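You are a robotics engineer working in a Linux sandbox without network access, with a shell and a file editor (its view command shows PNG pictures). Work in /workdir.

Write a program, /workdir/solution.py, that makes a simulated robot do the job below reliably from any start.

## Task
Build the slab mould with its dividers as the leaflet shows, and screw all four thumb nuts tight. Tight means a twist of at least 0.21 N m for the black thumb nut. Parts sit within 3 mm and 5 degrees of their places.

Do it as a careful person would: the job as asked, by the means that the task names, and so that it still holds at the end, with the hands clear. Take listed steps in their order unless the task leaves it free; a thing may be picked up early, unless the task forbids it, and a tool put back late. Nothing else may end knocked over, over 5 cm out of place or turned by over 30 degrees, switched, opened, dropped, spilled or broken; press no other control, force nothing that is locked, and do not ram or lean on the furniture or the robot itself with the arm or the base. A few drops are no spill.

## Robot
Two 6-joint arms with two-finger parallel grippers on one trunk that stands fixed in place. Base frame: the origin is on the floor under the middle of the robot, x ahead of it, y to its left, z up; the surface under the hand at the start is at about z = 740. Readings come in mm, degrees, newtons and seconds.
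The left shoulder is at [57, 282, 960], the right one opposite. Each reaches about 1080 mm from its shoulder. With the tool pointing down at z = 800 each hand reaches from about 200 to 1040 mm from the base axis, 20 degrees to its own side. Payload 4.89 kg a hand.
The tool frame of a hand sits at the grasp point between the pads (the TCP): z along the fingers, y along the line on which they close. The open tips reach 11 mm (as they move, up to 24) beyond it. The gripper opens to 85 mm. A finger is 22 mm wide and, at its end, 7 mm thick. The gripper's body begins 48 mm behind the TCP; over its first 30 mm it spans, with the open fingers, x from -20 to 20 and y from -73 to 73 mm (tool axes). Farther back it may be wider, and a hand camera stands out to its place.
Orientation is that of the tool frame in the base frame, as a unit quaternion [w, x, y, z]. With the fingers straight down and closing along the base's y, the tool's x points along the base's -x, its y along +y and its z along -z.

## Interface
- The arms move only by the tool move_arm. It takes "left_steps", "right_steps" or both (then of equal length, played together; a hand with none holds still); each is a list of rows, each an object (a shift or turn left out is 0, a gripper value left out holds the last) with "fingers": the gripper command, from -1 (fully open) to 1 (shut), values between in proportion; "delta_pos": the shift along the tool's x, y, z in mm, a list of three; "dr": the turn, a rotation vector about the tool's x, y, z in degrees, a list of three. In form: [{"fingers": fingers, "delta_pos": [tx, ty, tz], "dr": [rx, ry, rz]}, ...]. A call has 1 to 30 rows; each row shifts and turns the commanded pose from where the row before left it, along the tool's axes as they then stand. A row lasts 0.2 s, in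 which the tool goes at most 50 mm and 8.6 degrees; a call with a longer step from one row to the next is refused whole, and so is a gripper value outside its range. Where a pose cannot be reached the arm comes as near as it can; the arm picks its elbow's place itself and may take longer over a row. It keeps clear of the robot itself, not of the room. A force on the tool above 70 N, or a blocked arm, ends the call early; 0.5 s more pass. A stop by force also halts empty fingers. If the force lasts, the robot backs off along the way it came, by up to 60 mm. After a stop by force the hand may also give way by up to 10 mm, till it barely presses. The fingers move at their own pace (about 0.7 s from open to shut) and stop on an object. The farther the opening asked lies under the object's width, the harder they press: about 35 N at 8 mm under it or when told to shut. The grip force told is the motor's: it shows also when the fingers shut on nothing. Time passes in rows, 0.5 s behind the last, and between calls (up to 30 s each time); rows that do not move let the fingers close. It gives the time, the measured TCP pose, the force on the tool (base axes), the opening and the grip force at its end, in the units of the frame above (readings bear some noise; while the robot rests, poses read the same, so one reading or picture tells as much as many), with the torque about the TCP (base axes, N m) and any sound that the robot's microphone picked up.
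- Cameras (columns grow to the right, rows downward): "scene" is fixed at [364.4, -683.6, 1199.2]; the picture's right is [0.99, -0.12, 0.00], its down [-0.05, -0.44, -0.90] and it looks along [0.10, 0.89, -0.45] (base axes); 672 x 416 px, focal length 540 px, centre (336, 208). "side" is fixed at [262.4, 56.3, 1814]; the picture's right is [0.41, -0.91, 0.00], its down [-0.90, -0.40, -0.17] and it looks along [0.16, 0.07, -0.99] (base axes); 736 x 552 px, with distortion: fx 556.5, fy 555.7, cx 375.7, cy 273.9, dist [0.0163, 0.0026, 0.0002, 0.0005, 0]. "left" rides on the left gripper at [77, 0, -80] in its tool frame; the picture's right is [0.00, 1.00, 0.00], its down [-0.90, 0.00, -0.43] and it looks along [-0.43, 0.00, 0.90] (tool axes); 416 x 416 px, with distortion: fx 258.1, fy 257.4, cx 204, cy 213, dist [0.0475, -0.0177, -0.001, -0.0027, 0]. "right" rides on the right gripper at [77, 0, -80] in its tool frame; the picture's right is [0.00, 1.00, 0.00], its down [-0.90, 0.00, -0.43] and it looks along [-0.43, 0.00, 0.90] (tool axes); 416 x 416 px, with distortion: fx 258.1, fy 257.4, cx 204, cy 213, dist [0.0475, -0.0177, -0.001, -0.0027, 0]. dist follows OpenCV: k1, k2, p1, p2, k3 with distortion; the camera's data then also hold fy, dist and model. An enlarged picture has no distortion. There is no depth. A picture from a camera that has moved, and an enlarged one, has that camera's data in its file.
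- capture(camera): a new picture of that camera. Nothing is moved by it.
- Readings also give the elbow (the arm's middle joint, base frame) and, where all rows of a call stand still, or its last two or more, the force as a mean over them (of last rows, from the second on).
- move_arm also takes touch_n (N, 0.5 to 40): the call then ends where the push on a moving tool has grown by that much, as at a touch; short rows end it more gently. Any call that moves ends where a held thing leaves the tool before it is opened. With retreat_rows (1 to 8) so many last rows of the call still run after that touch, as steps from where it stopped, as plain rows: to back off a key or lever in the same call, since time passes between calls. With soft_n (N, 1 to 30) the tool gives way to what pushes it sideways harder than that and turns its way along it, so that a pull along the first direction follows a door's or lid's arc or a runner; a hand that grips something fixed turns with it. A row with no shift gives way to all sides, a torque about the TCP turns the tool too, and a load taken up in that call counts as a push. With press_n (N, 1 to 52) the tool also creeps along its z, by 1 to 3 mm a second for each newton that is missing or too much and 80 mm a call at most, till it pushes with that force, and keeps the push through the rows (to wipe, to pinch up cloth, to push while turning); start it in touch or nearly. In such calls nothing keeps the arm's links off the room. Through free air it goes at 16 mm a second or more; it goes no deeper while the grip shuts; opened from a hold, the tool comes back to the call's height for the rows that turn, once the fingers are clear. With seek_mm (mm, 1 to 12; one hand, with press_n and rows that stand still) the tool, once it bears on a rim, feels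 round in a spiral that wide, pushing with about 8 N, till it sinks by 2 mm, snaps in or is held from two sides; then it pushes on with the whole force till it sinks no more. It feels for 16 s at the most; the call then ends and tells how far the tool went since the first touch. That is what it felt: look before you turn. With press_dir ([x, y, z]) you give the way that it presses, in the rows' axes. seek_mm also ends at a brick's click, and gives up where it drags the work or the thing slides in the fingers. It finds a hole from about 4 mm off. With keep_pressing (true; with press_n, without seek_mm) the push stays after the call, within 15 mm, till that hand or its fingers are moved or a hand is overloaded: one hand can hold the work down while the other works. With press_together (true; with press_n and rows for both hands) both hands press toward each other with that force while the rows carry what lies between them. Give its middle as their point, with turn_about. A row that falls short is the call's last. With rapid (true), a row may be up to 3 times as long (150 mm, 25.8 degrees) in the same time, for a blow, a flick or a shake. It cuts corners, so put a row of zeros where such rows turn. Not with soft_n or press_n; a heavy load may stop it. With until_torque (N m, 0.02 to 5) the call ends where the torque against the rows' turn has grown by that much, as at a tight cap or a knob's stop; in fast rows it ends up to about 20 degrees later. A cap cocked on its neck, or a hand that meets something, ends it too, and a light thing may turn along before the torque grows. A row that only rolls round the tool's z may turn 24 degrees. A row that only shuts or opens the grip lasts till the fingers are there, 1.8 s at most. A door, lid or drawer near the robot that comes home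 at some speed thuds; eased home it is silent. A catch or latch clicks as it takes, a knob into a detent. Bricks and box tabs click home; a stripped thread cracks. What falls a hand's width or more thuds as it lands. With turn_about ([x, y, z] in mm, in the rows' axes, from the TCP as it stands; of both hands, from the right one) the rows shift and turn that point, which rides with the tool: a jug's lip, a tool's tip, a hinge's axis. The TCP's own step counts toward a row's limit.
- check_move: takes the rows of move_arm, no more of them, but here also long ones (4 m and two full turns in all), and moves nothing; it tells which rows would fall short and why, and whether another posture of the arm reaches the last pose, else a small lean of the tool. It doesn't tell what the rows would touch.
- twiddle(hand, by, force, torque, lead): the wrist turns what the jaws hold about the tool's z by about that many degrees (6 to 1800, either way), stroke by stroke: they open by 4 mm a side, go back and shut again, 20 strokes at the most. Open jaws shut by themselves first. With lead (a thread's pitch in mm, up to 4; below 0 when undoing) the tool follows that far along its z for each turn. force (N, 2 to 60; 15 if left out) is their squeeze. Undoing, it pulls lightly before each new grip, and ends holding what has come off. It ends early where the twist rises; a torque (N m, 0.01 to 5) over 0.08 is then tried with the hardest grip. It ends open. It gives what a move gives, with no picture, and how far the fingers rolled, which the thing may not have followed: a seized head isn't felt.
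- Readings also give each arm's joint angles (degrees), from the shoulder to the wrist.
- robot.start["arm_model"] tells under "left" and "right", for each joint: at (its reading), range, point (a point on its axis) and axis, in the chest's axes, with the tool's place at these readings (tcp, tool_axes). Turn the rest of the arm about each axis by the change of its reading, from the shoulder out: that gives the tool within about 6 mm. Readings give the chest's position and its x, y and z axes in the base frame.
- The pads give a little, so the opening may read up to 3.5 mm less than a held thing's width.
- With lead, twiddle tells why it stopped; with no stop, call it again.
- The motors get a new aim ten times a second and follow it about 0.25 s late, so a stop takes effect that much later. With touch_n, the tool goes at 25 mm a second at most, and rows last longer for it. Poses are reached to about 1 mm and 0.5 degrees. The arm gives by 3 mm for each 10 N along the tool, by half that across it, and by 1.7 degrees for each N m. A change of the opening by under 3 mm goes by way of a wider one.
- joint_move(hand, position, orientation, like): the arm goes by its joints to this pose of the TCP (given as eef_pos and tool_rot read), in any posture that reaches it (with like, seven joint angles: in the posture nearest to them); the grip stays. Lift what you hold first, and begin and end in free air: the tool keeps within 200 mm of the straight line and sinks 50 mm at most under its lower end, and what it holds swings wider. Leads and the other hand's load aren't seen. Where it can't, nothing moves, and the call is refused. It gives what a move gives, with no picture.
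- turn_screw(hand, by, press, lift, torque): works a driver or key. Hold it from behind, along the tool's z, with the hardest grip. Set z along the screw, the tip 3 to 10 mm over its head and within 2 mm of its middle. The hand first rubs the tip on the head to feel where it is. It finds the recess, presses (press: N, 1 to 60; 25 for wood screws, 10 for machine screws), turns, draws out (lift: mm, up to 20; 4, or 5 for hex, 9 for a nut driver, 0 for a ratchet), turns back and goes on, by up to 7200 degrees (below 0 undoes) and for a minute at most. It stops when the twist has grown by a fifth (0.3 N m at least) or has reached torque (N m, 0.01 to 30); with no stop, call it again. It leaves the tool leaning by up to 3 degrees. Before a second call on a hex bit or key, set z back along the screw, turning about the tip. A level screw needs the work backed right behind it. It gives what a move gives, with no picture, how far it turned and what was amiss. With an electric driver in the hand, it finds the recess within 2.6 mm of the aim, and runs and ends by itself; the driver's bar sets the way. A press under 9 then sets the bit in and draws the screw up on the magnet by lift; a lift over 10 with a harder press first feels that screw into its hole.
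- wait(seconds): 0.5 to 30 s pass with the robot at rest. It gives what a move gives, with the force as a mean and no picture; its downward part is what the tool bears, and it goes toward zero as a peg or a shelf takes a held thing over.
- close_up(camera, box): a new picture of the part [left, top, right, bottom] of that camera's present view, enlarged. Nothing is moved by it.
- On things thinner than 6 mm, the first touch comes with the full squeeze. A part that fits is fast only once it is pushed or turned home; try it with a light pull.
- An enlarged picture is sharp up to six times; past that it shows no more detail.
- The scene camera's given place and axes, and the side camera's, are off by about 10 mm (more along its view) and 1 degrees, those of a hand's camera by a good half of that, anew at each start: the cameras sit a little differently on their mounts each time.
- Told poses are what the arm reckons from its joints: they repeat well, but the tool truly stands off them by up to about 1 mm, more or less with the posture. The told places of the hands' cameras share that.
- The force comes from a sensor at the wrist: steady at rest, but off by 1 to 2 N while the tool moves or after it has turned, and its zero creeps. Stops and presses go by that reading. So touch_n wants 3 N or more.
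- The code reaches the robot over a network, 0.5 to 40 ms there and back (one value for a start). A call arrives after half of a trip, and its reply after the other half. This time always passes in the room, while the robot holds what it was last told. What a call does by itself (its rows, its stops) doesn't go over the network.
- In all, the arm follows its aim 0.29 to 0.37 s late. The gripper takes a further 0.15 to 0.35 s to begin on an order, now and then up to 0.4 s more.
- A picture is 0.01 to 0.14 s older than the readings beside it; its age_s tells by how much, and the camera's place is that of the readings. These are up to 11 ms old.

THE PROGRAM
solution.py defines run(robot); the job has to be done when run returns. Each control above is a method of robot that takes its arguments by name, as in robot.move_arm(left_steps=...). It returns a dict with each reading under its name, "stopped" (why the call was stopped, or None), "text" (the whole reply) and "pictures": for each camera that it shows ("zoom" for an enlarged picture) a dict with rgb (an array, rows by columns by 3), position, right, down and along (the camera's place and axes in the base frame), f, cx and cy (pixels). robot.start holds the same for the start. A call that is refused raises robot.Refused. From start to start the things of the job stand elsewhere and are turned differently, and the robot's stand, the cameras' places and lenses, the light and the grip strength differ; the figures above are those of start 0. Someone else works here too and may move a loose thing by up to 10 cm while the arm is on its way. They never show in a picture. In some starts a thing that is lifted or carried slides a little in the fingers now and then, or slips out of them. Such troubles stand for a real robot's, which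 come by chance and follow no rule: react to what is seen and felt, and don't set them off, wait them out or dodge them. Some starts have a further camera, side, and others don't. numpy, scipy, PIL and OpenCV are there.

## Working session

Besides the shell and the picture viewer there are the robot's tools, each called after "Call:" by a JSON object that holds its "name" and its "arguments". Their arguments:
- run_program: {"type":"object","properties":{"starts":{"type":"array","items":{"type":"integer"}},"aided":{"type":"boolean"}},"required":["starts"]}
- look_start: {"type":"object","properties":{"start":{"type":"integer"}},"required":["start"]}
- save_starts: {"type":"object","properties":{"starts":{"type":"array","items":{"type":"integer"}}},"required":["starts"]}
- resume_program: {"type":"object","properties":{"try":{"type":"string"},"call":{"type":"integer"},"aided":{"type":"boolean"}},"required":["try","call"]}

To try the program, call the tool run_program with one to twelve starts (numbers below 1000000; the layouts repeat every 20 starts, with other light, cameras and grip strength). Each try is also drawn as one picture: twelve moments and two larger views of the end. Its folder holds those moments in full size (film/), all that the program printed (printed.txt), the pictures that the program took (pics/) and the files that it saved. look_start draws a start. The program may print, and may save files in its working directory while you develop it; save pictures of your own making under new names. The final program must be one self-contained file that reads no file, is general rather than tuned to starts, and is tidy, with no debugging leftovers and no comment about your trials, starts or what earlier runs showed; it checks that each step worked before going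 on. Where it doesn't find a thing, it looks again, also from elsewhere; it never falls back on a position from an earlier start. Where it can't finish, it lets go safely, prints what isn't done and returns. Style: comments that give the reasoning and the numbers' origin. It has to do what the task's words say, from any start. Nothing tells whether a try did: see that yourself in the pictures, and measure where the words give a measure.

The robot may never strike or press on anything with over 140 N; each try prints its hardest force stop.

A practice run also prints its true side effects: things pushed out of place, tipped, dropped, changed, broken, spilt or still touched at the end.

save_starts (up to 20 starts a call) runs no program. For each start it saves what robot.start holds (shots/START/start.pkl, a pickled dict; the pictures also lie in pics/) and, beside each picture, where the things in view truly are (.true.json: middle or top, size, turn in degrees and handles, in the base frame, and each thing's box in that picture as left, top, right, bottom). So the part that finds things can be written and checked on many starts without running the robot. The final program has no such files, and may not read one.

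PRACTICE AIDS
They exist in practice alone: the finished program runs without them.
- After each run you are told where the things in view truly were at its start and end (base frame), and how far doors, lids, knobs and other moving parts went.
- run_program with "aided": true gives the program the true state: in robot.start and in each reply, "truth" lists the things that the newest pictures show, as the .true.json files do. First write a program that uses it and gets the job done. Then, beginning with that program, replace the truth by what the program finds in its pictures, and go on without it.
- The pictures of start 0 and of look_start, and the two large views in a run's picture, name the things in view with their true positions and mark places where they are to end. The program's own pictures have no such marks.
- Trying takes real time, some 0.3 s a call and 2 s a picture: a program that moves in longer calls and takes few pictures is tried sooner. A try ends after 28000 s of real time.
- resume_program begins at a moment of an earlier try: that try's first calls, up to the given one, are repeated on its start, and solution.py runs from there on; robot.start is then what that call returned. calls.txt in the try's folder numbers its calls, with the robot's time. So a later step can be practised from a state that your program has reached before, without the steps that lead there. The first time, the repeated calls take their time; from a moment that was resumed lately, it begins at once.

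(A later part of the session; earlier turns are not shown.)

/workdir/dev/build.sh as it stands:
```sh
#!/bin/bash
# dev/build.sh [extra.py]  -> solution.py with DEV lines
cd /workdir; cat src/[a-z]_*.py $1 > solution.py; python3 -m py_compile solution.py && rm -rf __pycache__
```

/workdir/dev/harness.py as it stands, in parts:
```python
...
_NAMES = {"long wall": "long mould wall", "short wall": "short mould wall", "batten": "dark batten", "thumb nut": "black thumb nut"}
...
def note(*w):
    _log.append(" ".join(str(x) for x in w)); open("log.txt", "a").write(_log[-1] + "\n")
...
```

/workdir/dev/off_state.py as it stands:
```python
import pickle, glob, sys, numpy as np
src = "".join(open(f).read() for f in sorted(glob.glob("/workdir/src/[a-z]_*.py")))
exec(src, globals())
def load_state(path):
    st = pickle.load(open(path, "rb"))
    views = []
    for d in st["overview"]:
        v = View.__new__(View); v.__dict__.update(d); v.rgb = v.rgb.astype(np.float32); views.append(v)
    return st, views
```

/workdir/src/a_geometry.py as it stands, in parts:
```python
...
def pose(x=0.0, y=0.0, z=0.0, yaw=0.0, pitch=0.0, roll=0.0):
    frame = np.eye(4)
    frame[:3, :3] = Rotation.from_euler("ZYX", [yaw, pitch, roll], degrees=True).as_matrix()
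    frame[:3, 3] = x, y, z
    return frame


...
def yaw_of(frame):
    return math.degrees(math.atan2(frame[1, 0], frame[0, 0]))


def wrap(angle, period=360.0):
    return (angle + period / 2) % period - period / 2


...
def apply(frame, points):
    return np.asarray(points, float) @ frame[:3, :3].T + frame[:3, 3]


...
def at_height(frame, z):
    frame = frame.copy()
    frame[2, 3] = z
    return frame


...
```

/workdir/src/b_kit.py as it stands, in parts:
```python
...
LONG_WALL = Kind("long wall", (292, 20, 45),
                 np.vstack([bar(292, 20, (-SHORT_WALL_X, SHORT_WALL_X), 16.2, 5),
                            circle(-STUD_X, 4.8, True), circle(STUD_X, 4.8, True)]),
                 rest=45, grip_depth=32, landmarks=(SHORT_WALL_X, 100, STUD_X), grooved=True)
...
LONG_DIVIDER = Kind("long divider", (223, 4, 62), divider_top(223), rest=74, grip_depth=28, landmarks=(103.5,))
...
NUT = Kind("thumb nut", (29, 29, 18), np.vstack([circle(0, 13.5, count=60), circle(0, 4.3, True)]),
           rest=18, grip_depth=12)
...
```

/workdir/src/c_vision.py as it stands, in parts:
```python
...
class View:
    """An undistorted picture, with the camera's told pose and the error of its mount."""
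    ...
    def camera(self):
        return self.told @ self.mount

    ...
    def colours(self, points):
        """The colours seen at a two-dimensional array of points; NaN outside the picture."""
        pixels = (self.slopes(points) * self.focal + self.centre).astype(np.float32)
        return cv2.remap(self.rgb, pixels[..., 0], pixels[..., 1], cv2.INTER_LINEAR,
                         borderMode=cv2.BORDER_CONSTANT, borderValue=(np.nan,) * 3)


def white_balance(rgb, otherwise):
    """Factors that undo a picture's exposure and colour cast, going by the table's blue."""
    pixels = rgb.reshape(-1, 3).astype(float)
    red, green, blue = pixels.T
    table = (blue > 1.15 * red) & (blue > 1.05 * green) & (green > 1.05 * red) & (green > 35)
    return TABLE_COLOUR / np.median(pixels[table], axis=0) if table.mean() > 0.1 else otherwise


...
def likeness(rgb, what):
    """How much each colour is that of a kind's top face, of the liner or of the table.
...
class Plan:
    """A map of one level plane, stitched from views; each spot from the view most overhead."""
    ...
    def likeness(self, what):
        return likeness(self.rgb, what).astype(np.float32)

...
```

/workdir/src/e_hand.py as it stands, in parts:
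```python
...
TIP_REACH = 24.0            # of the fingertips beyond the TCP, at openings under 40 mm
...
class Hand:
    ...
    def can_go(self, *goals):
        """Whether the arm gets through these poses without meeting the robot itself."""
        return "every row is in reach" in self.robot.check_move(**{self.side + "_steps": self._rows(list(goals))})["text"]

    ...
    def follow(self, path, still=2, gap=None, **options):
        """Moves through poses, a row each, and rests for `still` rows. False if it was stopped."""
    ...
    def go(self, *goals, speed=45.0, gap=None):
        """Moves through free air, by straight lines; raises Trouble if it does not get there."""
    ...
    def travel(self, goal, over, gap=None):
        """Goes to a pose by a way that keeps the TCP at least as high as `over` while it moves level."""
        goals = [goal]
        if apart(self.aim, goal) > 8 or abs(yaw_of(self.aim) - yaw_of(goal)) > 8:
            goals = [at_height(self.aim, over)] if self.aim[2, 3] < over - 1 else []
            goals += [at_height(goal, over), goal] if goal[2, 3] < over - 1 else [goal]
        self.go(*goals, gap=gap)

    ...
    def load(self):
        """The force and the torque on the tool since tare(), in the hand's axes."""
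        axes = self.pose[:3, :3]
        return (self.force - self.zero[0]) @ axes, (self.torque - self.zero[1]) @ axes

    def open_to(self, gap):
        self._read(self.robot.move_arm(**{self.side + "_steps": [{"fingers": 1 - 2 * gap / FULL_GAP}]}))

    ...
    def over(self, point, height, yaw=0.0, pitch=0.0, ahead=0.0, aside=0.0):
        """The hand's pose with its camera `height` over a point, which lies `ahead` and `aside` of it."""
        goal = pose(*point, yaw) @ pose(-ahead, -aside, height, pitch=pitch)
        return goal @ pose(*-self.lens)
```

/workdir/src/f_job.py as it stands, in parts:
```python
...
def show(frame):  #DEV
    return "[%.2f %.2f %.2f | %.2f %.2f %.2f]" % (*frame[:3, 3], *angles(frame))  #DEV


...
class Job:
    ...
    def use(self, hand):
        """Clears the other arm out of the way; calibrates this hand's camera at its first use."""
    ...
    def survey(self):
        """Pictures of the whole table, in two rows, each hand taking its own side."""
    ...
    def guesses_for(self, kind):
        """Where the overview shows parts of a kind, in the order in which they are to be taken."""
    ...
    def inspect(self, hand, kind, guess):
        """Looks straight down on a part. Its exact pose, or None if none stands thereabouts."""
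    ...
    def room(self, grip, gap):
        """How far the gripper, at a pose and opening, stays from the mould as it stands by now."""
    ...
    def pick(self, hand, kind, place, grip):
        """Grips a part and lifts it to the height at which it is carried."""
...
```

Call:
{"name": "run_program", "arguments": {"starts": [9], "aided": true}}

```text
start 9: the program ran to its end; ended at 166 s after 307 calls; force stops 0; side effects: none; picture: runs/021_start9/film.png
truly, at the start (base frame, mm): mould base middle [560.0, -21.0, 782.0], turned -89.0 degrees; long mould wall middle [519.0, 428.0, 762.0], turned 179.0 degrees; short mould wall middle [603.0, 369.0, 762.0], turned 100.0 degrees; long divider middle [548.0, -404.0, 783.0], turned 0.0 degrees; dark batten middle [376.0, 39.0, 747.0], turned 0.0 degrees; long mould wall middle [562.0, 273.0, 762.0], turned -161.0 degrees; short mould wall middle [497.0, 174.0, 762.0], turned -94.0 degrees; long divider middle [548.0, -440.0, 783.0], turned 0.0 degrees; dark batten middle [303.0, 55.0, 747.0], turned 8.0 degrees; short divider middle [548.0, -260.0, 783.0], turned 0.0 degrees; short divider middle [548.0, -296.0, 783.0], turned 0.0 degrees; short divider middle [548.0, -332.0, 783.0], turned 0.0 degrees; short divider middle [548.0, -368.0, 783.0], turned 0.0 degrees; black thumb nut middle [372.0, -123.0, 749.0], turned -70.0 degrees; black thumb nut middle [427.0, -234.0, 749.0], turned 27.0 degrees; black thumb nut middle [314.0, -164.0, 749.0], turned 164.0 degrees
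truly, at the end (base frame, mm): mould base middle [560.0, -21.0, 782.0], turned -89.0 degrees; long mould wall middle [519.0, 428.0, 762.0], turned 179.0 degrees; short mould wall middle [603.0, 369.0, 762.0], turned 100.0 degrees; long divider middle [548.0, -404.0, 783.0], turned 0.0 degrees; dark batten middle [376.0, 39.0, 747.0], turned 0.0 degrees; long mould wall middle [562.0, 273.0, 762.0], turned -161.0 degrees; short mould wall middle [497.0, 174.0, 762.0], turned -94.0 degrees; long divider middle [548.0, -440.0, 783.0], turned 0.0 degrees; dark batten middle [303.0, 55.0, 747.0], turned 8.0 degrees; short divider middle [548.0, -260.0, 783.0], turned 0.0 degrees; short divider middle [548.0, -296.0, 783.0], turned 0.0 degrees; short divider middle [548.0, -332.0, 783.0], turned 0.0 degrees; short divider middle [548.0, -368.0, 783.0], turned 0.0 degrees; black thumb nut middle [372.0, -123.0, 749.0], turned -70.0 degrees; black thumb nut middle [427.0, -234.0, 749.0], turned 27.0 degrees; black thumb nut middle [314.0, -164.0, 749.0], turned 164.0 degrees
```

```bash
cd /workdir && cut -c1-420 runs/021_start9/log.txt; ls runs/021_start9/pics | head -20
```

```text
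-570 ['---pp', '---pp', 'yyypp', 'yyypp', 'yyypp']
-520 ['---.p', '---pp', '---pp', 'yyypp', 'yyypp']
-470 ['---.p', '---.p', '---pp', '---pp', 'yyypp']
-420 ['---.p', '---.p', '---pp', '---pp', 'yyypp']
-370 ['---.p', '---.p', '---pp', '---pp', 'yyypp']
-320 ['---.p', '---pp', '---pp', 'yyypp', 'yyypp']
-270 ['---pp', '---pp', 'yyypp', 'yyypp', 'yyypp']
-220 ['---pp', 'yyypp', 'yyypp', 'yyypp', 'yyypp']
-170 ['yyypp', 'yyypp', 'yyypp', 'yyypp', 'yyypp']
right hand would fall short: row 2 (row 2: the arm would meet the robot's body; short by 37.0 mm and 0.0 degrees; no clear posture reaches the last pose from here; it does with the tool turned by [-15.0, 0.0, 0.0] degrees about the base axes)
right hand would fall short: row 2 (row 2: the arm would meet the robot's body; short by 97.0 mm and 0.0 degrees; another posture of the arm reaches the last pose)
right hand would fall short: row 2 (row 2: the arm would meet the robot's body; short by 34.0 mm and 0.0 degrees; no clear posture reaches the last pose from here; it does with the tool turned by [-15.0, 0.0, 0.0] degrees about the base axes)
330 left -55 [395.00 357.22 935.40 | 0.00 0.00 -45.00] [450.00 335.66 934.34 | 0.00 0.00 45.00] every row is in reach 7
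330 left 55 [505.00 357.22 935.40 | 0.00 0.00 -45.00] [450.00 335.66 934.34 | 0.00 0.00 45.00] every row is in reach 7
330 right -55 [395.00 302.78 935.40 | 0.00 0.00 45.00] [450.00 324.34 934.34 | 0.00 0.00 -45.00] every row is in reach 7
330 right 55 [505.00 302.78 935.40 | 0.00 0.00 45.00] [450.00 324.34 934.34 | 0.00 0.00 -45.00] every row is in reach 7
0 left -55 [395.00 27.22 935.40 | 0.00 0.00 -45.00] [450.00 5.66 934.34 | 0.00 0.00 45.00] every row is in reach 7
there [449.90 5.60 934.30 | 0.09 0.21 45.18] [394.50 27.10 936.60 | 0.00 0.00 -45.13] [-1.  -0.8  0.4]
0 left 55 [505.00 27.22 935.40 | 0.00 0.00 -45.00] [450.00 5.66 934.34 | 0.00 0.00 45.00] every row is in reach 7
there [449.60 5.40 934.20 | -0.15 -0.06 44.92] [505.00 27.50 936.60 | -0.03 0.36 -45.03] [-1.  -0.4 -0.7]
0 right -55 [395.00 -27.22 935.40 | 0.00 0.00 45.00] [450.00 -5.66 934.34 | 0.00 0.00 -45.00] every row is in reach 7
0 right 55 [505.00 -27.22 935.40 | 0.00 0.00 45.00] [450.00 -5.66 934.34 | 0.00 0.00 -45.00] every row is in reach 7
-260 left -55 [395.00 -232.78 935.40 | 0.00 0.00 -45.00] [450.00 -254.34 934.34 | 0.00 0.00 45.00] every row is in reach 7
-260 left 55 [505.00 -232.78 935.40 | 0.00 0.00 -45.00] [450.00 -254.34 934.34 | 0.00 0.00 45.00] every row is in reach 7
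-260 right -55 [395.00 -287.22 935.40 | 0.00 0.00 45.00] [450.00 -265.66 934.34 | 0.00 0.00 -45.00] every row is in reach 7
-260 right 55 [505.00 -287.22 935.40 | 0.00 0.00 45.00] [450.00 -265.66 934.34 | 0.00 0.00 -45.00] every row is in reach 7
000_left.json
000_left.png
000_right.json
000_right.png
000_scene.json
000_scene.png
000_side.json
000_side.png
272_scene.json
272_scene.png
273_zoom.json
273_zoom.png
274_zoom.json
274_zoom.png
286_scene.json
286_scene.png
287_zoom.json
287_zoom.png
288_zoom.json
288_zoom.png
```

```bash
cd /workdir && P=runs/021_start9/pics; python3 dev/tile.py view/a.png 3 420 $P/272_scene.png $P/273_zoom.png $P/274_zoom.png $P/286_scene.png $P/287_zoom.png $P/288_zoom.png; cat dev/tile.py; cat > /tmp/c.py <<'EOF'
import glob,json,numpy as np
for d in sorted(glob.glob('/workdir/shots/*'),key=lambda s:int(s.split('/')[-1]))[:20]:
    seen={}
    for f in glob.glob(d+'/pics/*.true.json')+glob.glob(d+'/*.true.json'):
        j=json.load(open(f)); j=j if isinstance(j,list) else j.get('things',j)
        for t in j:
            if 'nut' in t['name']: seen[tuple(t['centre'][:2])]=1
    print(d.split('/')[-1],[ (k, round(min(np.hypot(k[0]-60,k[1]+420),np.hypot(k[0]-60,k[1]-420)))) for k in seen])
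EOF
python3 /tmp/c.py
```

```text
import sys,cv2,numpy as np
out=sys.argv[1]; cols=int(sys.argv[2]); size=int(sys.argv[3])
ims=[]
for f in sys.argv[4:]:
    im=cv2.imread(f); s=size/max(im.shape[:2]); im=cv2.resize(im,None,fx=s,fy=s,interpolation=cv2.INTER_CUBIC if s>1 else cv2.INTER_AREA)
    cv2.putText(im,f.split('/')[-1][:-4],(3,14),0,0.45,(0,255,255),1)
    ims.append(im)
H=max(i.shape[0] for i in ims);W=max(i.shape[1] for i in ims)
ims=[cv2.copyMakeBorder(i,0,H-i.shape[0],0,W-i.shape[1],0) for i in ims]
while len(ims)%cols: ims.append(np.zeros_like(ims[0]))
cv2.imwrite(out,np.vstack([np.hstack(ims[i:i+cols]) for i in range(0,len(ims),cols)]))
0 [((640.0, -114.0), 656), ((306.0, 79.0), 420), ((337.0, -116.0), 411)]
1 [((706.0, -93.0), 724), ((363.0, -163.0), 397), ((437.0, -38.0), 537)]
2 [((450.0, -150.0), 474), ((426.0, -88.0), 494), ((428.0, -7.0), 553)]
3 [((329.0, -87.0), 428), ((337.0, -342.0), 288), ((384.0, -173.0), 407)]
4 [((362.0, 31.0), 492), ((382.0, -57.0), 485), ((413.0, 301.0), 373)]
5 [((422.0, -7.0), 549), ((706.0, -61.0), 739), ((366.0, -193.0), 381)]
6 [((357.0, -84.0), 448), ((408.0, -263.0), 382), ((428.0, 247.0), 407)]
7 [((322.0, -124.0), 395), ((325.0, -201.0), 344), ((311.0, 72.0), 429)]
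8 [((311.0, -35.0), 460), ((273.0, -136.0), 355), ((343.0, -118.0), 414)]
9 [((372.0, -123.0), 431), ((427.0, -234.0), 411), ((314.0, -164.0), 361)]
10 [((341.0, -24.0), 486), ((327.0, 109.0), 410), ((480.0, -18.0), 581)]
11 [((367.0, 368.0), 311), ((353.0, -52.0), 470), ((408.0, -55.0), 504)]
12 [((303.0, -19.0), 469), ((290.0, -146.0), 358), ((331.0, -292.0), 300)]
13 [((345.0, -175.0), 376), ((316.0, -36.0), 462), ((385.0, 284.0), 352)]
14 [((276.0, -4.0), 469), ((306.0, -167.0), 353), ((225.0, 89.0), 370)]
15 [((232.0, -144.0), 325), ((565.0, -213.0), 546), ((259.0, -212.0), 288)]
16 [((277.0, -30.0), 446), ((296.0, -175.0), 340), ((408.0, -165.0), 431)]
17 [((304.0, -159.0), 357), ((311.0, 54.0), 444), ((240.0, -21.0), 438)]
18 [((270.0, 34.0), 439), ((291.0, -129.0), 372), ((216.0, 139.0), 321)]
19 [((221.0, 219.0), 258), ((342.0, -153.0), 388), ((298.0, -222.0), 310)]
```

View /workdir/view/a.png

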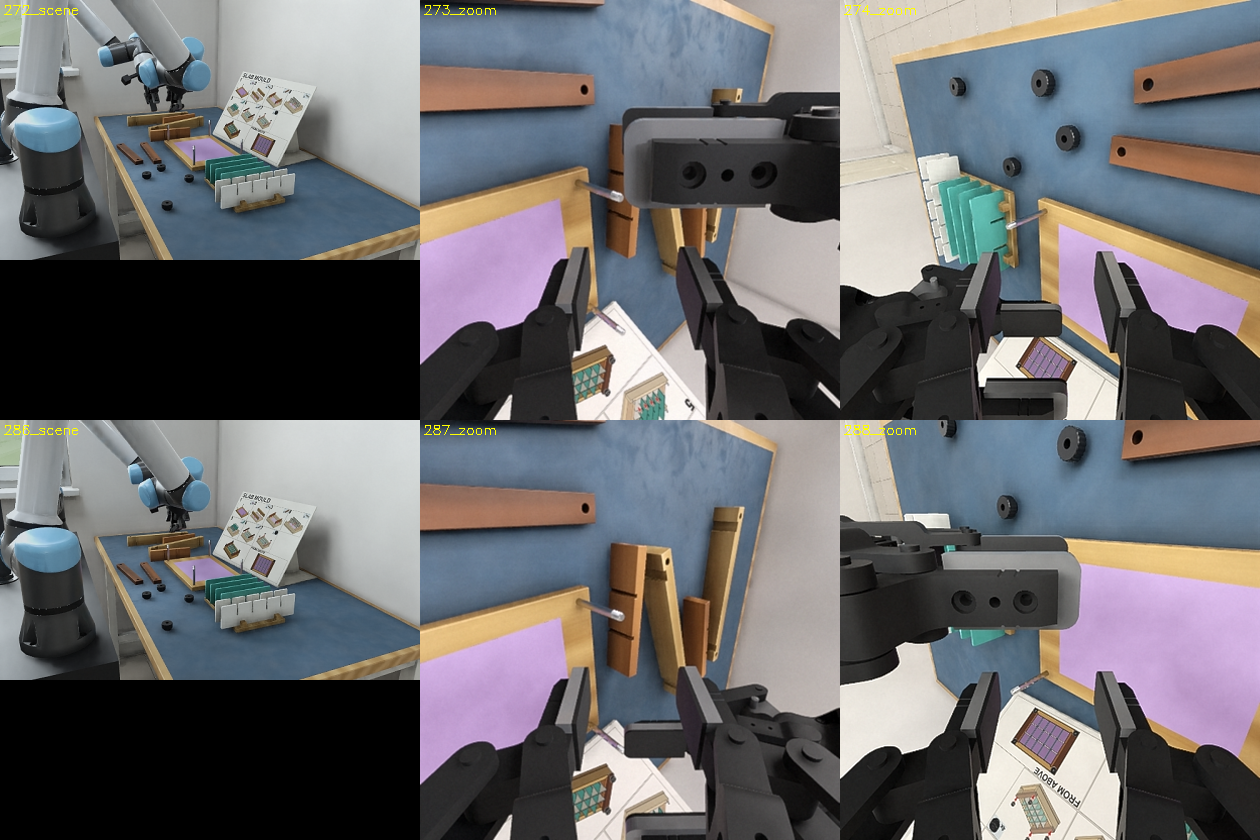

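```bash
cd /workdir && cat > dev/x_drop.py <<'EOF'
import random
job.use(job.left); job.survey()
plan = [(s[0].kind, s) for s in job.steps[:6]]
for kind, seats in plan:
    n = 4 if kind is NUT else len(seats)
    guesses = list(job.guesses_for(kind))[:n]
    for g in guesses:
        try:
            hand = job.use(job.left if g[1,3] > job.home[1] - 30 else job.right)
            place = job.inspect(hand, kind, g)
            if place is None: note("DROP none", kind.name); continue
            if abs(wrap(yaw_of(place))) > 90: grip = pose(0,0,TIP_REACH-kind.grip_depth,180)
            else: grip = pose(0,0,TIP_REACH-kind.grip_depth)
            if kind is LONG_WALL: grip = grip @ pose(-15)
            if kind is LONG_DIVIDER: grip = grip @ pose(-15)
            if job.room(place@grip, kind.opening) < 3 or not hand.can_go(place@grip): continue
            h = random.choice((40, 80, 125))
            job.carry_height = lambda held: place[2,3] + grip[2,3] + h
            held = job.pick(hand, kind, place, grip)
            hand.open_to(kind.width + 3.5); hand.held = None
            hand.follow([], still=5)
            hand.travel(hand.over(place[:3,3], 280, 0, 18), over=job.clear, gap=85)
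            r = robot.close_up(camera=hand.side, box=[0,0,416,416])
            c = [t for t in r["truth"] if t["name"] == _NAMES.get(kind.name, kind.name)]
            t = min(c, key=lambda t: np.linalg.norm(np.array(t["centre"][:2]) - place[:2,3])) if c else None
            note("DROP", kind.name, h, "call", robot.n, t and (np.round(np.array(t["centre"]) - place[:3,3] + (0,0,kind.height/2)), "yaw", round(wrap(t["yaw"]-yaw_of(place),90)), "tilt", t["tilt"], t["foot_top_z"]), hand.reply.get("sound"))
        except Trouble as e:
            note("DROP trouble", kind.name, e)
            job.active.held = None
            job.active.go(at_height(job.active.aim, job.clear))
EOF
echo '{"exec":"/workdir/dev/x_drop.py"}' > dev/cfg.json; dev/build.sh dev/harness.py
```

```text
(no output)
```

Call:
{"name": "run_program", "arguments": {"starts": [4,8,9,15], "aided": true}}

```text
start 4: the program ran to its end; ended at 237 s after 223 calls; force stops 1, the hardest at 70 N; side effects: slab leaflet is still touched; picture: runs/022_start4/film.png
truly, at the start (base frame, mm): mould base middle [596.0, 69.0, 782.0], turned -93.0 degrees; long mould wall middle [556.0, 412.0, 762.0], turned -2.0 degrees; short mould wall middle [559.0, 304.0, 762.0], turned -99.0 degrees; long divider middle [515.0, -261.0, 783.0], turned 2.0 degrees; dark batten middle [436.0, 120.0, 747.0], turned 6.0 degrees; long mould wall middle [567.0, 356.0, 762.0], turned -2.0 degrees; short mould wall middle [517.0, 253.0, 762.0], turned -90.0 degrees; long divider middle [516.0, -297.0, 783.0], turned 2.0 degrees; dark batten middle [342.0, 181.0, 747.0], turned -7.0 degrees; short divider middle [511.0, -117.0, 783.0], turned 2.0 degrees; short divider middle [512.0, -153.0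, 783.0], turned 2.0 degrees; short divider middle [513.0, -189.0, 783.0], turned 2.0 degrees; short divider middle [514.0, -225.0, 783.0], turned 2.0 degrees; black thumb nut middle [362.0, 31.0, 749.0], turned -92.0 degrees; black thumb nut middle [382.0, -57.0, 749.0], turned -88.0 degrees; black thumb nut middle [413.0, 301.0, 749.0], turned -150.0 degrees
truly, at the end (base frame, mm): mould base middle [596.0, 69.0, 782.0], turned -93.0 degrees; long mould wall middle [562.0, 428.0, 750.0], turned 7.0 degrees; short mould wall middle [559.0, 305.0, 762.0], turned -99.0 degrees; long divider middle [515.0, -261.0, 783.0], turned 2.0 degrees; dark batten middle [436.0, 120.0, 747.0], turned 6.0 degrees; long mould wall middle [566.0, 375.0, 750.0], turned 5.0 degrees; short mould wall middle [517.0, 253.0, 762.0], turned -90.0 degrees; long divider middle [516.0, -297.0, 783.0], turned 2.0 degrees; dark batten middle [342.0, 181.0, 747.0], turned -7.0 degrees; short divider middle [511.0, -117.0, 783.0], turned 2.0 degrees; short divider middle [512.0, -153.0, 783.0], turned 2.0 degrees; short divider middle [513.0, -189.0, 783.0], turned 2.0 degrees; short divider middle [514.0, -225.0, 783.0], turned 2.0 degrees; black thumb nut middle [362.0, 31.0, 749.0], turned -92.0 degrees; black thumb nut middle [382.0, -57.0, 749.0], turned -88.0 degrees; black thumb nut middle [413.0, 301.0, 749.0], turned -150.0 degrees
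s way: {self.reply['stopped']}")
<run_path>.Trouble: the left arm was stopped on its way: stopped in row 4 (left hand): the force on the tool passed its limit at 70 N (the readings are from after the stop); the commanded pose is now the measured one

start 8: the program ran to its end; ended at 480 s after 421 calls; force stops 0; side effects: none; picture: runs/022_start8/film.png
truly, at the start (base frame, mm): mould base middle [511.0, 65.0, 782.0], turned -90.0 degrees; long mould wall middle [507.0, 533.0, 762.0], turned -171.0 degrees; short mould wall middle [485.0, 356.0, 762.0], turned 83.0 degrees; long divider middle [491.0, -285.0, 783.0], turned -3.0 degrees; dark batten middle [369.0, 188.0, 747.0], turned -3.0 degrees; long mould wall middle [493.0, 443.0, 762.0], turned 9.0 degrees; short mould wall middle [492.0, 283.0, 762.0], turned -105.0 degrees; long divider middle [489.0, -321.0, 783.0], turned -3.0 degrees; dark batten middle [300.0, 170.0, 747.0], turned -10.0 degrees; short divider middle [500.0, -141.0, 783.0], turned -3.0 degrees; short divider middle [498.0, -177.0, 783.0], turned -3.0 degrees; short divider middle [496.0, -213.0, 783.0], turned -3.0 degrees; short divider middle [493.0, -249.0, 783.0], turned -3.0 degrees; black thumb nut middle [311.0, -35.0, 749.0], turned -147.0 degrees; black thumb nut middle [273.0, -136.0, 749.0], turned 26.0 degrees; black thumb nut middle [343.0, -118.0, 749.0], turned -26.0 degrees
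truly, at the end (base frame, mm): mould base middle [511.0, 65.0, 782.0], turned -90.0 degrees; long mould wall middle [507.0, 532.0, 762.0], turned -171.0 degrees; short mould wall middle [489.0, 334.0, 747.0], turned -98.0 degrees; long divider middle [491.0, -285.0, 783.0], turned -3.0 degrees; dark batten middle [369.0, 188.0, 747.0], turned -3.0 degrees; long mould wall middle [493.0, 443.0, 762.0], turned 9.0 degrees; short mould wall middle [494.0, 285.0, 762.0], turned -98.0 degrees; long divider middle [489.0, -319.0, 783.0], turned -3.0 degrees; dark batten middle [299.0, 170.0, 747.0], turned -10.0 degrees; short divider middle [499.0, -141.0, 783.0], turned -3.0 degrees; short divider middle [497.0, -177.0, 783.0], turned -3.0 degrees; short divider middle [496.0, -213.0, 783.0], turned -4.0 degrees; short divider middle [493.0, -249.0, 783.0], turned -4.0 degrees; black thumb nut middle [311.0, -33.0, 749.0], turned -146.0 degrees; black thumb nut middle [273.0, -137.0, 749.0], turned 22.0 degrees; black thumb nut middle [342.0, -118.0, 749.0], turned -22.0 degrees

start 9: the program ran to its end; ended at 464 s after 411 calls; force stops 0; side effects: none; picture: runs/022_start9/film.png
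truly, at the start (base frame, mm): mould base middle [560.0, -21.0, 782.0], turned -89.0 degrees; long mould wall middle [519.0, 428.0, 762.0], turned 179.0 degrees; short mould wall middle [603.0, 369.0, 762.0], turned 100.0 degrees; long divider middle [548.0, -404.0, 783.0], turned 0.0 degrees; dark batten middle [376.0, 39.0, 747.0], turned 0.0 degrees; long mould wall middle [562.0, 273.0, 762.0], turned -161.0 degrees; short mould wall middle [497.0, 174.0, 762.0], turned -94.0 degrees; long divider middle [548.0, -440.0, 783.0], turned 0.0 degrees; dark batten middle [303.0, 55.0, 747.0], turned 8.0 degrees; short divider middle [548.0, -260.0, 783.0], turned 0.0 degrees; short divider middle [548.0, -296.0, 783.0], turned 0.0 degrees; short divider middle [548.0, -332.0, 783.0], turned 0.0 degrees; short divider middle [548.0, -368.0, 783.0], turned 0.0 degrees; black thumb nut middle [372.0, -123.0, 749.0], turned -70.0 degrees; black thumb nut middle [427.0, -234.0, 749.0], turned 27.0 degrees; black thumb nut middle [314.0, -164.0, 749.0], turned 164.0 degrees
truly, at the end (base frame, mm): mould base middle [560.0, -21.0, 782.0], turned -89.0 degrees; long mould wall middle [520.0, 428.0, 762.0], turned 179.0 degrees; short mould wall middle [603.0, 369.0, 762.0], turned 100.0 degrees; long divider middle [548.0, -405.0, 783.0], turned 0.0 degrees; dark batten middle [374.0, 38.0, 747.0], turned 0.0 degrees; long mould wall middle [563.0, 276.0, 762.0], turned -162.0 degrees; short mould wall middle [497.0, 172.0, 762.0], turned -94.0 degrees; long divider middle [548.0, -441.0, 783.0], turned 0.0 degrees; dark batten middle [303.0, 56.0, 747.0], turned 9.0 degrees; short divider middle [548.0, -263.0, 783.0], turned 0.0 degrees; short divider middle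 [548.0, -296.0, 783.0], turned 0.0 degrees; short divider middle [548.0, -333.0, 783.0], turned 0.0 degrees; short divider middle [549.0, -368.0, 783.0], turned 0.0 degrees; black thumb nut middle [371.0, -123.0, 749.0], turned -76.0 degrees; black thumb nut middle [427.0, -233.0, 749.0], turned 24.0 degrees; black thumb nut middle [313.0, -164.0, 749.0], turned 169.0 degrees

start 15: the program ran to its end; ended at 480 s after 434 calls; force stops 0; side effects: none; picture: runs/022_start15/film.png
truly, at the start (base frame, mm): mould base middle [466.0, 32.0, 782.0], turned -95.0 degrees; long mould wall middle [400.0, 370.0, 762.0], turned 175.0 degrees; short mould wall middle [463.0, 285.0, 762.0], turned -82.0 degrees; long divider middle [406.0, -355.0, 783.0], turned -7.0 degrees; dark batten middle [318.0, 109.0, 747.0], turned 0.0 degrees; long mould wall middle [477.0, 452.0, 762.0], turned 178.0 degrees; short mould wall middle [460.0, 222.0, 762.0], turned -84.0 degrees; long divider middle [402.0, -391.0, 783.0], turned -7.0 degrees; dark batten middle [254.0, 123.0, 747.0], turned -7.0 degrees; short divider middle [424.0, -212.0, 783.0], turned -7.0 degrees; short divider middle [419.0, -248.0, 783.0], turned -7.0 degrees; short divider middle [415.0, -284.0, 783.0], turned -7.0 degrees; short divider middle [411.0, -319.0, 783.0], turned -7.0 degrees; black thumb nut middle [232.0, -144.0, 749.0], turned 95.0 degrees; black thumb nut middle [565.0, -213.0, 749.0], turned 75.0 degrees; black thumb nut middle [259.0, -212.0, 749.0], turned -120.0 degrees
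truly, at the end (base frame, mm): mould base middle [466.0, 32.0, 782.0], turned -95.0 degrees; long mould wall middle [404.0, 395.0, 750.0], turned 174.0 degrees; short mould wall middle [462.0, 286.0, 762.0], turned -82.0 degrees; long divider middle [406.0, -355.0, 783.0], turned -7.0 degrees; dark batten middle [317.0, 110.0, 747.0], turned 0.0 degrees; long mould wall middle [477.0, 447.0, 762.0], turned 178.0 degrees; short mould wall middle [460.0, 224.0, 762.0], turned -84.0 degrees; long divider middle [402.0, -390.0, 783.0], turned -7.0 degrees; dark batten middle [251.0, 123.0, 747.0], turned -5.0 degrees; short divider middle [424.0, -212.0, 783.0], turned -7.0 degrees; short divider middle [419.0, -249.0, 783.0], turned -7.0 degrees; short divider middle [414.0, -283.0, 783.0], turned -7.0 degrees; short divider middle [411.0, -317.0, 783.0], turned -7.0 degrees; black thumb nut middle [231.0, -143.0, 749.0], turned 100.0 degrees; black thumb nut middle [365.0, -169.0, 749.0], turned 129.0 degrees; black thumb nut middle [252.0, -78.0, 755.0], turned 151.0 degrees
```

```bash
cd /workdir && for d in runs/022*; do echo "## $d"; grep -E '^DROP|Traceback|Error' $d/log.txt | cut -c1-170; done
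```

```text
## runs/022_start15
DROP long wall 40 call 162 (array([-1., -5., -1.]), 'yaw', 0, 'tilt', 0, [740.0, 785.0]) None
DROP long wall 40 call 181 (array([  3.,  24., -13.]), 'yaw', -1, 'tilt', 90, [740.0, 760.0]) None
DROP short wall 40 call 199 (array([-2.,  0., -1.]), 'yaw', 0, 'tilt', 0, [740.0, 785.0]) None
DROP short wall 40 call 217 (array([-1.,  1., -1.]), 'yaw', 0, 'tilt', 0, [740.0, 785.0]) None
DROP trouble long divider the fingers missed the long divider
DROP trouble long divider the fingers missed the long divider
DROP short divider 40 call 262 (array([-0.,  2., -1.]), 'yaw', 0, 'tilt', 5, [752.0, 814.0]) None
DROP short divider 125 call 281 (array([-2.,  0., -1.]), 'yaw', 0, 'tilt', 0, [752.0, 814.0]) None
DROP short divider 125 call 300 (array([-1., -2., -1.]), 'yaw', 0, 'tilt', 3, [752.0, 814.0]) None
DROP short divider 80 call 320 (array([-1., -1., -1.]), 'yaw', 0, 'tilt', 0, [752.0, 814.0]) None
DROP batten 125 call 339 (array([-4.,  0., -0.]), 'yaw', 2, 'tilt', 0, [740.0, 754.0]) None
DROP batten 125 call 358 (array([-2.,  1., -0.]), 'yaw', 0, 'tilt', 0, [740.0, 754.0]) None
DROP thumb nut 125 call 380 (array([-67., -26.,  -1.]), 'yaw', 5, 'tilt', 0, [740.0, 758.0]) None
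DROP thumb nut 125 call 398 (array([-2.,  1., -1.]), 'yaw', 10, 'tilt', 0, [740.0, 758.0]) None
DROP thumb nut 125 call 416 (array([-28.,  69.,  -1.]), 'yaw', 10, 'tilt', 0, [740.0, 758.0]) None
DROP thumb nut 125 call 434 (array([-201.,   43.,   -1.]), 'yaw', 39, 'tilt', 180, [740.0, 758.0]) None
## runs/022_start4
DROP long wall 80 call 162 (array([  5.,  13., -13.]), 'yaw', 10, 'tilt', 90, [740.0, 760.0]) None
DROP long wall 40 call 180 (array([ -1.,  19., -13.]), 'yaw', 7, 'tilt', 90, [740.0, 760.0]) None
DROP short wall 40 call 199 (array([-1.,  1., -1.]), 'yaw', 0, 'tilt', 0, [740.0, 785.0]) None
DROP trouble long divider the fingers missed the long divider
DROP trouble long divider the left arm cannot reach [934. 229. 984.]
Traceback (most recent call last):
Traceback (most recent call last):
## runs/022_start8
DROP trouble long wall the fingers missed the long wall
DROP trouble long wall the fingers missed the long wall
DROP short wall 125 call 191 (array([  5., -22., -15.]), 'yaw', -1, 'tilt', 90, [740.0, 755.0]) None
DROP short wall 125 call 210 (array([3., 6., 0.]), 'yaw', 4, 'tilt', 0, [740.0, 785.0]) None
DROP trouble long divider the fingers missed the long divider
DROP trouble long divider the fingers missed the long divider
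DROP short divider 125 call 259 (array([ 1.,  0., -0.]), 'yaw', -1, 'tilt', 0, [752.0, 814.0]) None
DROP short divider 125 call 280 (array([ 1.,  0., -0.]), 'yaw', -1, 'tilt', 0, [752.0, 814.0]) None
DROP short divider 80 call 301 (array([ 0.,  1., -0.]), 'yaw', 0, 'tilt', 0, [752.0, 814.0]) None
DROP short divider 40 call 319 (array([ 0.,  0., -0.]), 'yaw', 0, 'tilt', 0, [752.0, 814.0]) None
DROP batten 80 call 339 (array([0., 0., 1.]), 'yaw', 0, 'tilt', 0, [740.0, 754.0]) None
DROP thumb nut 40 call 362 (array([-60., -80.,   1.]), 'yaw', 33, 'tilt', 0, [740.0, 758.0]) None
DROP thumb nut 40 call 383 (array([ 1.,  2., -0.]), 'yaw', 34, 'tilt', 0, [740.0, 758.0]) None
DROP thumb nut 125 call 403 (array([ 0.,  0., -0.]), 'yaw', -22, 'tilt', 0, [740.0, 758.0]) None
DROP thumb nut 80 call 421 (array([ 1., -0., -0.]), 'yaw', 22, 'tilt', 0, [740.0, 758.0]) None
## runs/022_start9
DROP long wall 40 call 161 (array([ 1.,  0., -1.]), 'yaw', 0, 'tilt', 0, [740.0, 785.0]) None
DROP long wall 40 call 179 (array([ 1.,  3., -1.]), 'yaw', -1, 'tilt', 0, [740.0, 785.0]) None
DROP short wall 40 call 197 (array([-0.,  1., -1.]), 'yaw', 0, 'tilt', 0, [740.0, 785.0]) None
DROP short wall 125 call 216 (array([-0., -2., -1.]), 'yaw', 0, 'tilt', 0, [740.0, 785.0]) None
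DROP trouble long divider the long divider is no longer where it was seen
DROP trouble long divider the long divider is no longer where it was seen
DROP short divider 40 call 255 (array([ 1.,  1., -1.]), 'yaw', 0, 'tilt', 0, [752.0, 814.0]) None
DROP short divider 40 call 273 (array([-0.,  2., -1.]), 'yaw', 0, 'tilt', 3, [752.0, 814.0]) None
DROP short divider 40 call 291 (array([-0.,  1., -1.]), 'yaw', 0, 'tilt', 0, [752.0, 814.0]) None
DROP short divider 125 call 309 (array([-0., -2., -1.]), 'yaw', 0, 'tilt', 6, [752.0, 814.0]) None
DROP batten 125 call 328 (array([-1.,  1., -0.]), 'yaw', 1, 'tilt', 0, [740.0, 754.0]) None
DROP batten 40 call 348 (array([-2.,  0., -0.]), 'yaw', 0, 'tilt', 0, [740.0, 754.0]) None
DROP thumb nut 80 call 370 (array([-1.,  0., -1.]), 'yaw', 14, 'tilt', 0, [740.0, 758.0]) None
DROP thumb nut 125 call 388 (array([-1.,  0., -1.]), 'yaw', -11, 'tilt', 0, [740.0, 758.0]) None
DROP thumb nut 125 call 406 (array([ 0.,  1., -1.]), 'yaw', 24, 'tilt', 0, [740.0, 758.0]) None
```

```bash
cd /workdir && grep -E 'guesses long div' -A8 runs/022_start4/log.txt | cut -c1-200 | head -14; python3 dev/tile.py view/a.png 3 420 runs/022_start15/pics/434_zoom.png runs/022_start15/pics/416_zoom.png runs/022_start15/pics/181_zoom.png runs/022_start4/pics/180_zoom.png runs/022_start8/pics/191_zoom.png runs/022_start9/pics/309_zoom.png; ls runs/022_start15/film
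```

```text
guesses long divider [(0.78, 928.0, 218.0), (0.78, 516.0, -298.0), (0.74, 516.0, -262.0), (0.51, 742.0, 30.0), (0.38, 312.0, -468.0), (0.37, 312.0, 552.0)]
inspect long divider [516.00 -298.00 814.60 | 2.00 0.00 0.00] -> [518.50 -297.00 814.60 | 2.00 0.00 0.00]
  fits [516.71 -297.67 813.90 | 1.50 0.00 0.00] along 1.00 across 1.00 g 0.00
  sight [-0.51 0.32 0.00 | -0.03 0.00 -0.00] 1.00 1.00 g 0.03  gap 12.0
  align 2 0.43
  sight [-3.00 0.09 -0.00 | -0.00 0.00 -0.00] 0.00 1.00 g 0.01  gap 4.0
DROP trouble long divider the fingers missed the long divider
missed by [-4.91 -9.79 2.06 | 1.62 -0.01 0.49]
missed by [-4.61 -9.09 0.86 | 1.62 -0.17 0.48]
00_0s.png
01_29s.png
02_52s.png
03_80s.png
04_112s.png
05_143s.png
06_171s.png
07_211s.png
08_269s.png
09_334s.png
10_397s.png
11_480s.png[ WARN:0@0.012] global loadsave.cpp:275 findDecoder imread_('runs/022_start15/pics/434_zoom.png'): can't open/read file: check file path/integrity
Traceback (most recent call last):
  File "/workdir/dev/tile.py", line 5, in <module>
    im=cv2.imread(f); s=size/max(im.shape[:2]); im=cv2.resize(im,None,fx=s,fy=s,interpolation=cv2.INTER_CUBIC if s>1 else cv2.INTER_AREA)
                                 ^^^^^^^^
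AttributeError: 'NoneType' object has no attribute 'shape'
```

View /workdir/view/a.png

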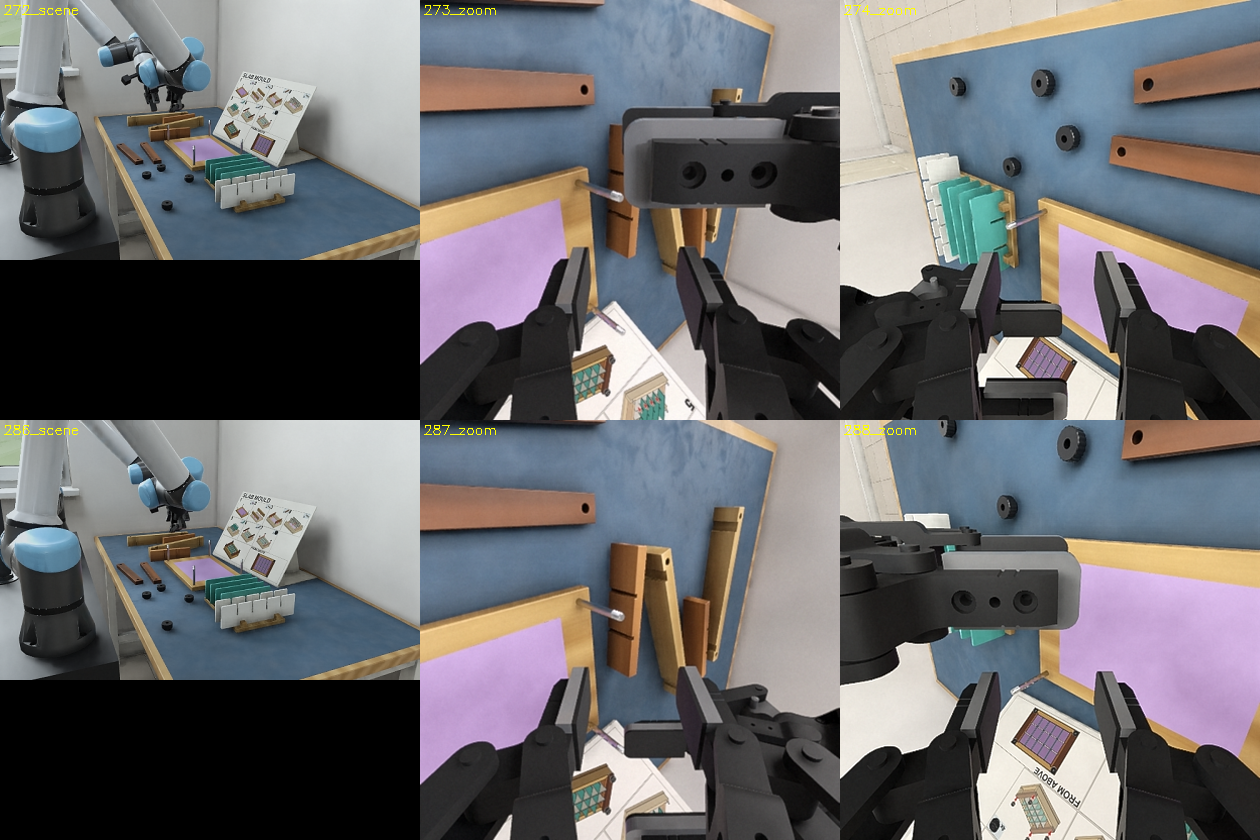

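```bash
cd /workdir && ls runs/022_start15/pics | grep png | tail -12 | tr '\n' ' '; tail -3 runs/022_start15/calls.txt; cat > dev/pic.py <<'EOF'
import sys,glob
def pic(run,call):
    """picture file of a harness call number (check_move calls are not numbered in calls.txt)"""
    fs=sorted(glob.glob(f'/workdir/runs/{run}/pics/*_zoom.png'),key=lambda s:int(s.split('/')[-1].split('_')[0]))
    return fs
EOF
python3 - <<'EOF'
import glob,json
for r in ('022_start15','022_start4','022_start8','022_start9'):
    fs=sorted(glob.glob(f'/workdir/runs/{r}/pics/*_zoom.json'),key=lambda s:int(s.split('/')[-1].split('_')[0]))
    out=[]
    for f in fs:
        j=json.load(open(f))
        if int(f.split('/')[-1].split('_')[0])>140 and j['f']<420 and abs(j['along'][0]-0.13)<0.03 and j['position'][2]>1025: out.append(f.split('/')[-1][:3])
    print(r,out)
EOF
```

```text
441_zoom.png 444_zoom.png 448_zoom.png 451_zoom.png 455_zoom.png 457_zoom.png 458_zoom.png 459_zoom.png 463_zoom.png 467_zoom.png 470_zoom.png 474_zoom.png 432 477.3 s move_arm
433 479.6 s move_arm
434 479.6 s close_up
022_start15 ['161', '181', '183', '202', '205', '223', '225', '243', '246', '260', '274', '292', '294', '312', '314', '332', '334', '354', '374', '394', '418', '437', '455', '474']
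022_start4 ['163', '182', '184', '202', '204', '223', '225', '231']
022_start8 ['162', '181', '197', '215', '217', '236', '239', '255', '271', '289', '292', '312', '314', '334', '337', '354', '375', '399', '422', '442', '461']
022_start9 ['162', '181', '183', '201', '204', '222', '224', '242', '246', '254', '263', '285', '287', '304', '306', '323', '326', '343', '363', '385', '408', '427', '446']
```

```bash
cd /workdir && rm dev/pic.py; python3 dev/tile.py view/a.png 3 420 runs/022_start15/pics/474_zoom.png runs/022_start15/pics/455_zoom.png runs/022_start15/pics/202_zoom.png runs/022_start4/pics/202_zoom.png runs/022_start8/pics/215_zoom.png runs/022_start9/pics/343_zoom.png
```

```text
(no output)
```

View /workdir/view/a.png

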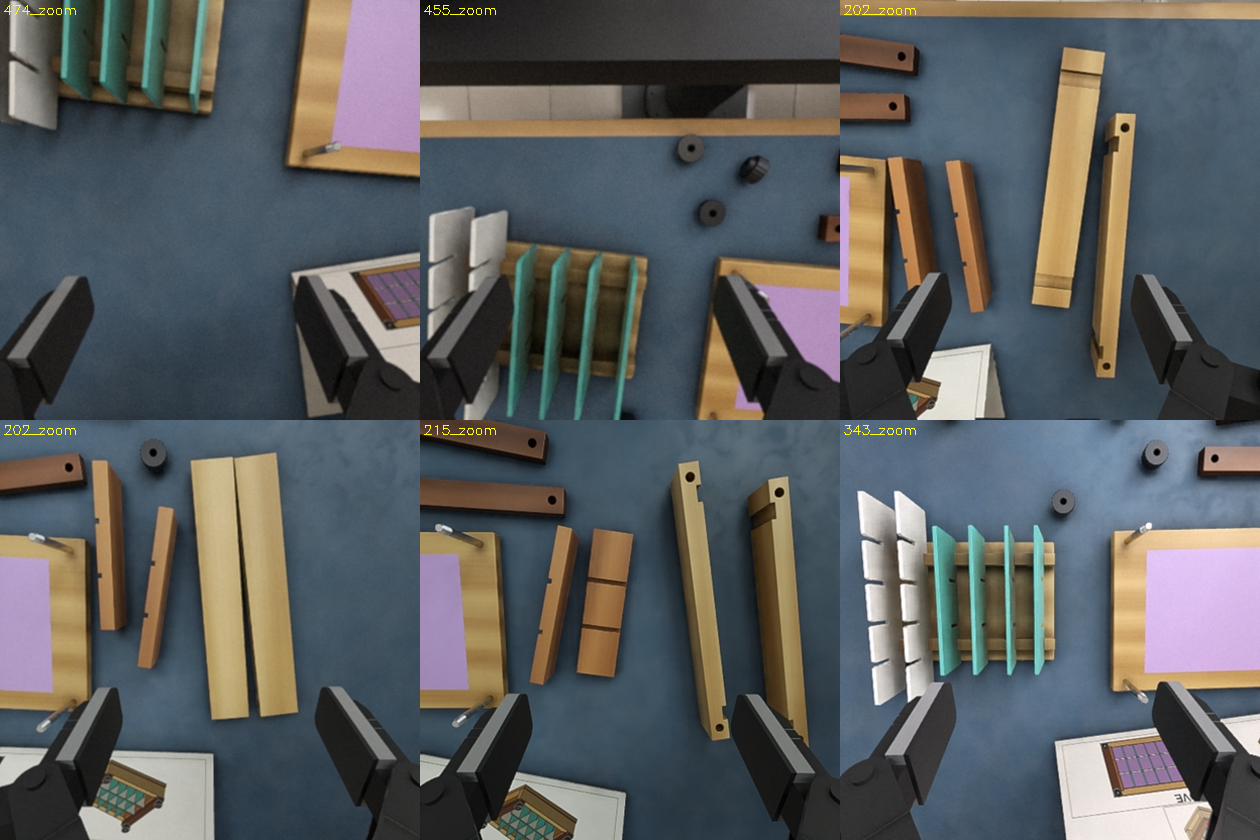

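```bash
cd /workdir && cat > dev/x_nutlook.py <<'EOF'
import pickle,glob
EOF
python3 - <<'EOF'
import cv2,glob,json,numpy as np
a=cv2.imread('/workdir/runs/022_start15/pics/455_zoom.png'); print(a.shape)
s=a.shape[0]/420
c=cv2.resize(a[int(120*s):int(240*s),int(255*s):int(375*s)],(480,480),interpolation=cv2.INTER_CUBIC)
b=cv2.imread('/workdir/runs/022_start15/film/11_480s.png'); print(b.shape)
c=np.clip(c*1.8,0,255).astype(np.uint8)
b=cv2.resize(b,None,fx=480/b.shape[0],fy=480/b.shape[0])
cv2.imwrite('/workdir/view/a.png',np.hstack([c,b]))
EOF
ls view | head -50
```

```text
(416, 416, 3)
(400, 640, 3)
a.png
m_scene_0.jpg
m_scene_12.jpg
m_side_0.jpg
```

View /workdir/view/a.png

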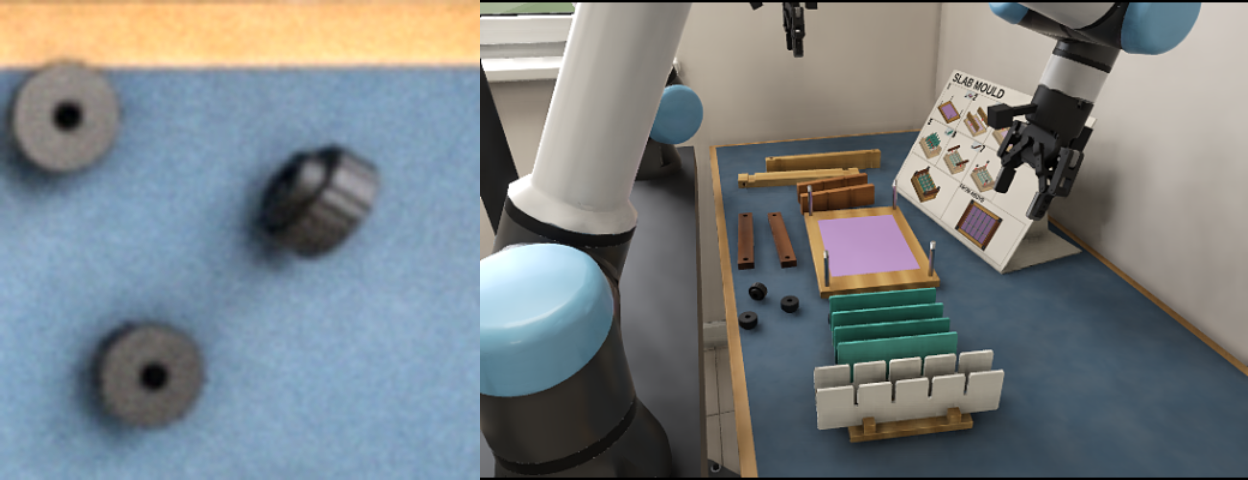

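```bash
cd /workdir && cat >> dev/off_state.py <<'EOF'
import json
from PIL import Image
def states(run):
    return sorted(glob.glob(f'/workdir/runs/{run}/state_*.pkl'), key=lambda s:int(s.split('_')[-1][:-4]))
def zooms(run):
    return sorted(glob.glob(f'/workdir/runs/{run}/pics/*_zoom.json'), key=lambda s:int(s.split('/')[-1].split('_')[0]))
def load_view(f, mount, gains=None):
    j=json.load(open(f)); j['rgb']=np.array(Image.open(f[:-4]+'png').convert('RGB'))
    g=white_balance(j['rgb'], np.ones(3)) if gains is None else gains
    return View(j, mount, g)
def img(plan): return np.rot90(np.nan_to_num(plan.rgb).clip(0,255).astype(np.uint8))[:, ::-1]
EOF
cat > /tmp/b.py <<'EOF'
exec(open('/workdir/dev/off_state.py').read())
st=pickle.load(open(states('020_start3')[-1],'rb'))
m=st['rest']['mould']; v=load_view(zooms('020_start3')[-1], st['hands']['right']['mount'])
plan=Plan([v], m[2,3], m[:2,3]-220, m[:2,3]+220, 1.0)
a=img(plan); l=np.rot90((plan.likeness('liner')*255).astype(np.uint8))[:,::-1]
Image.fromarray(np.hstack([a,np.dstack([l]*3)])).save('/workdir/view/a.png')
for p in [(0,0),(44,0),(88,54),(-88,-54),(0,54)]:
    print(v.colours(apply(m,[[[*p,0]]])))
print(show(m), v.camera[:3,3])
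EOF
python3 /tmp/b.py
```

```text
[[[55.169754 47.345013 64.1331  ]]]
[[[53.47222  44.004105 63.04006 ]]]
[[[81.33488  69.849754 93.693756]]]
[[[44.058636 31.800507 45.729546]]]
[[[81.05324 70.79518 93.84151]]]
[532.23 97.55 757.45 | 100.31 0.00 0.00] [ 542.78718386   97.40067262 1161.06399654]
```

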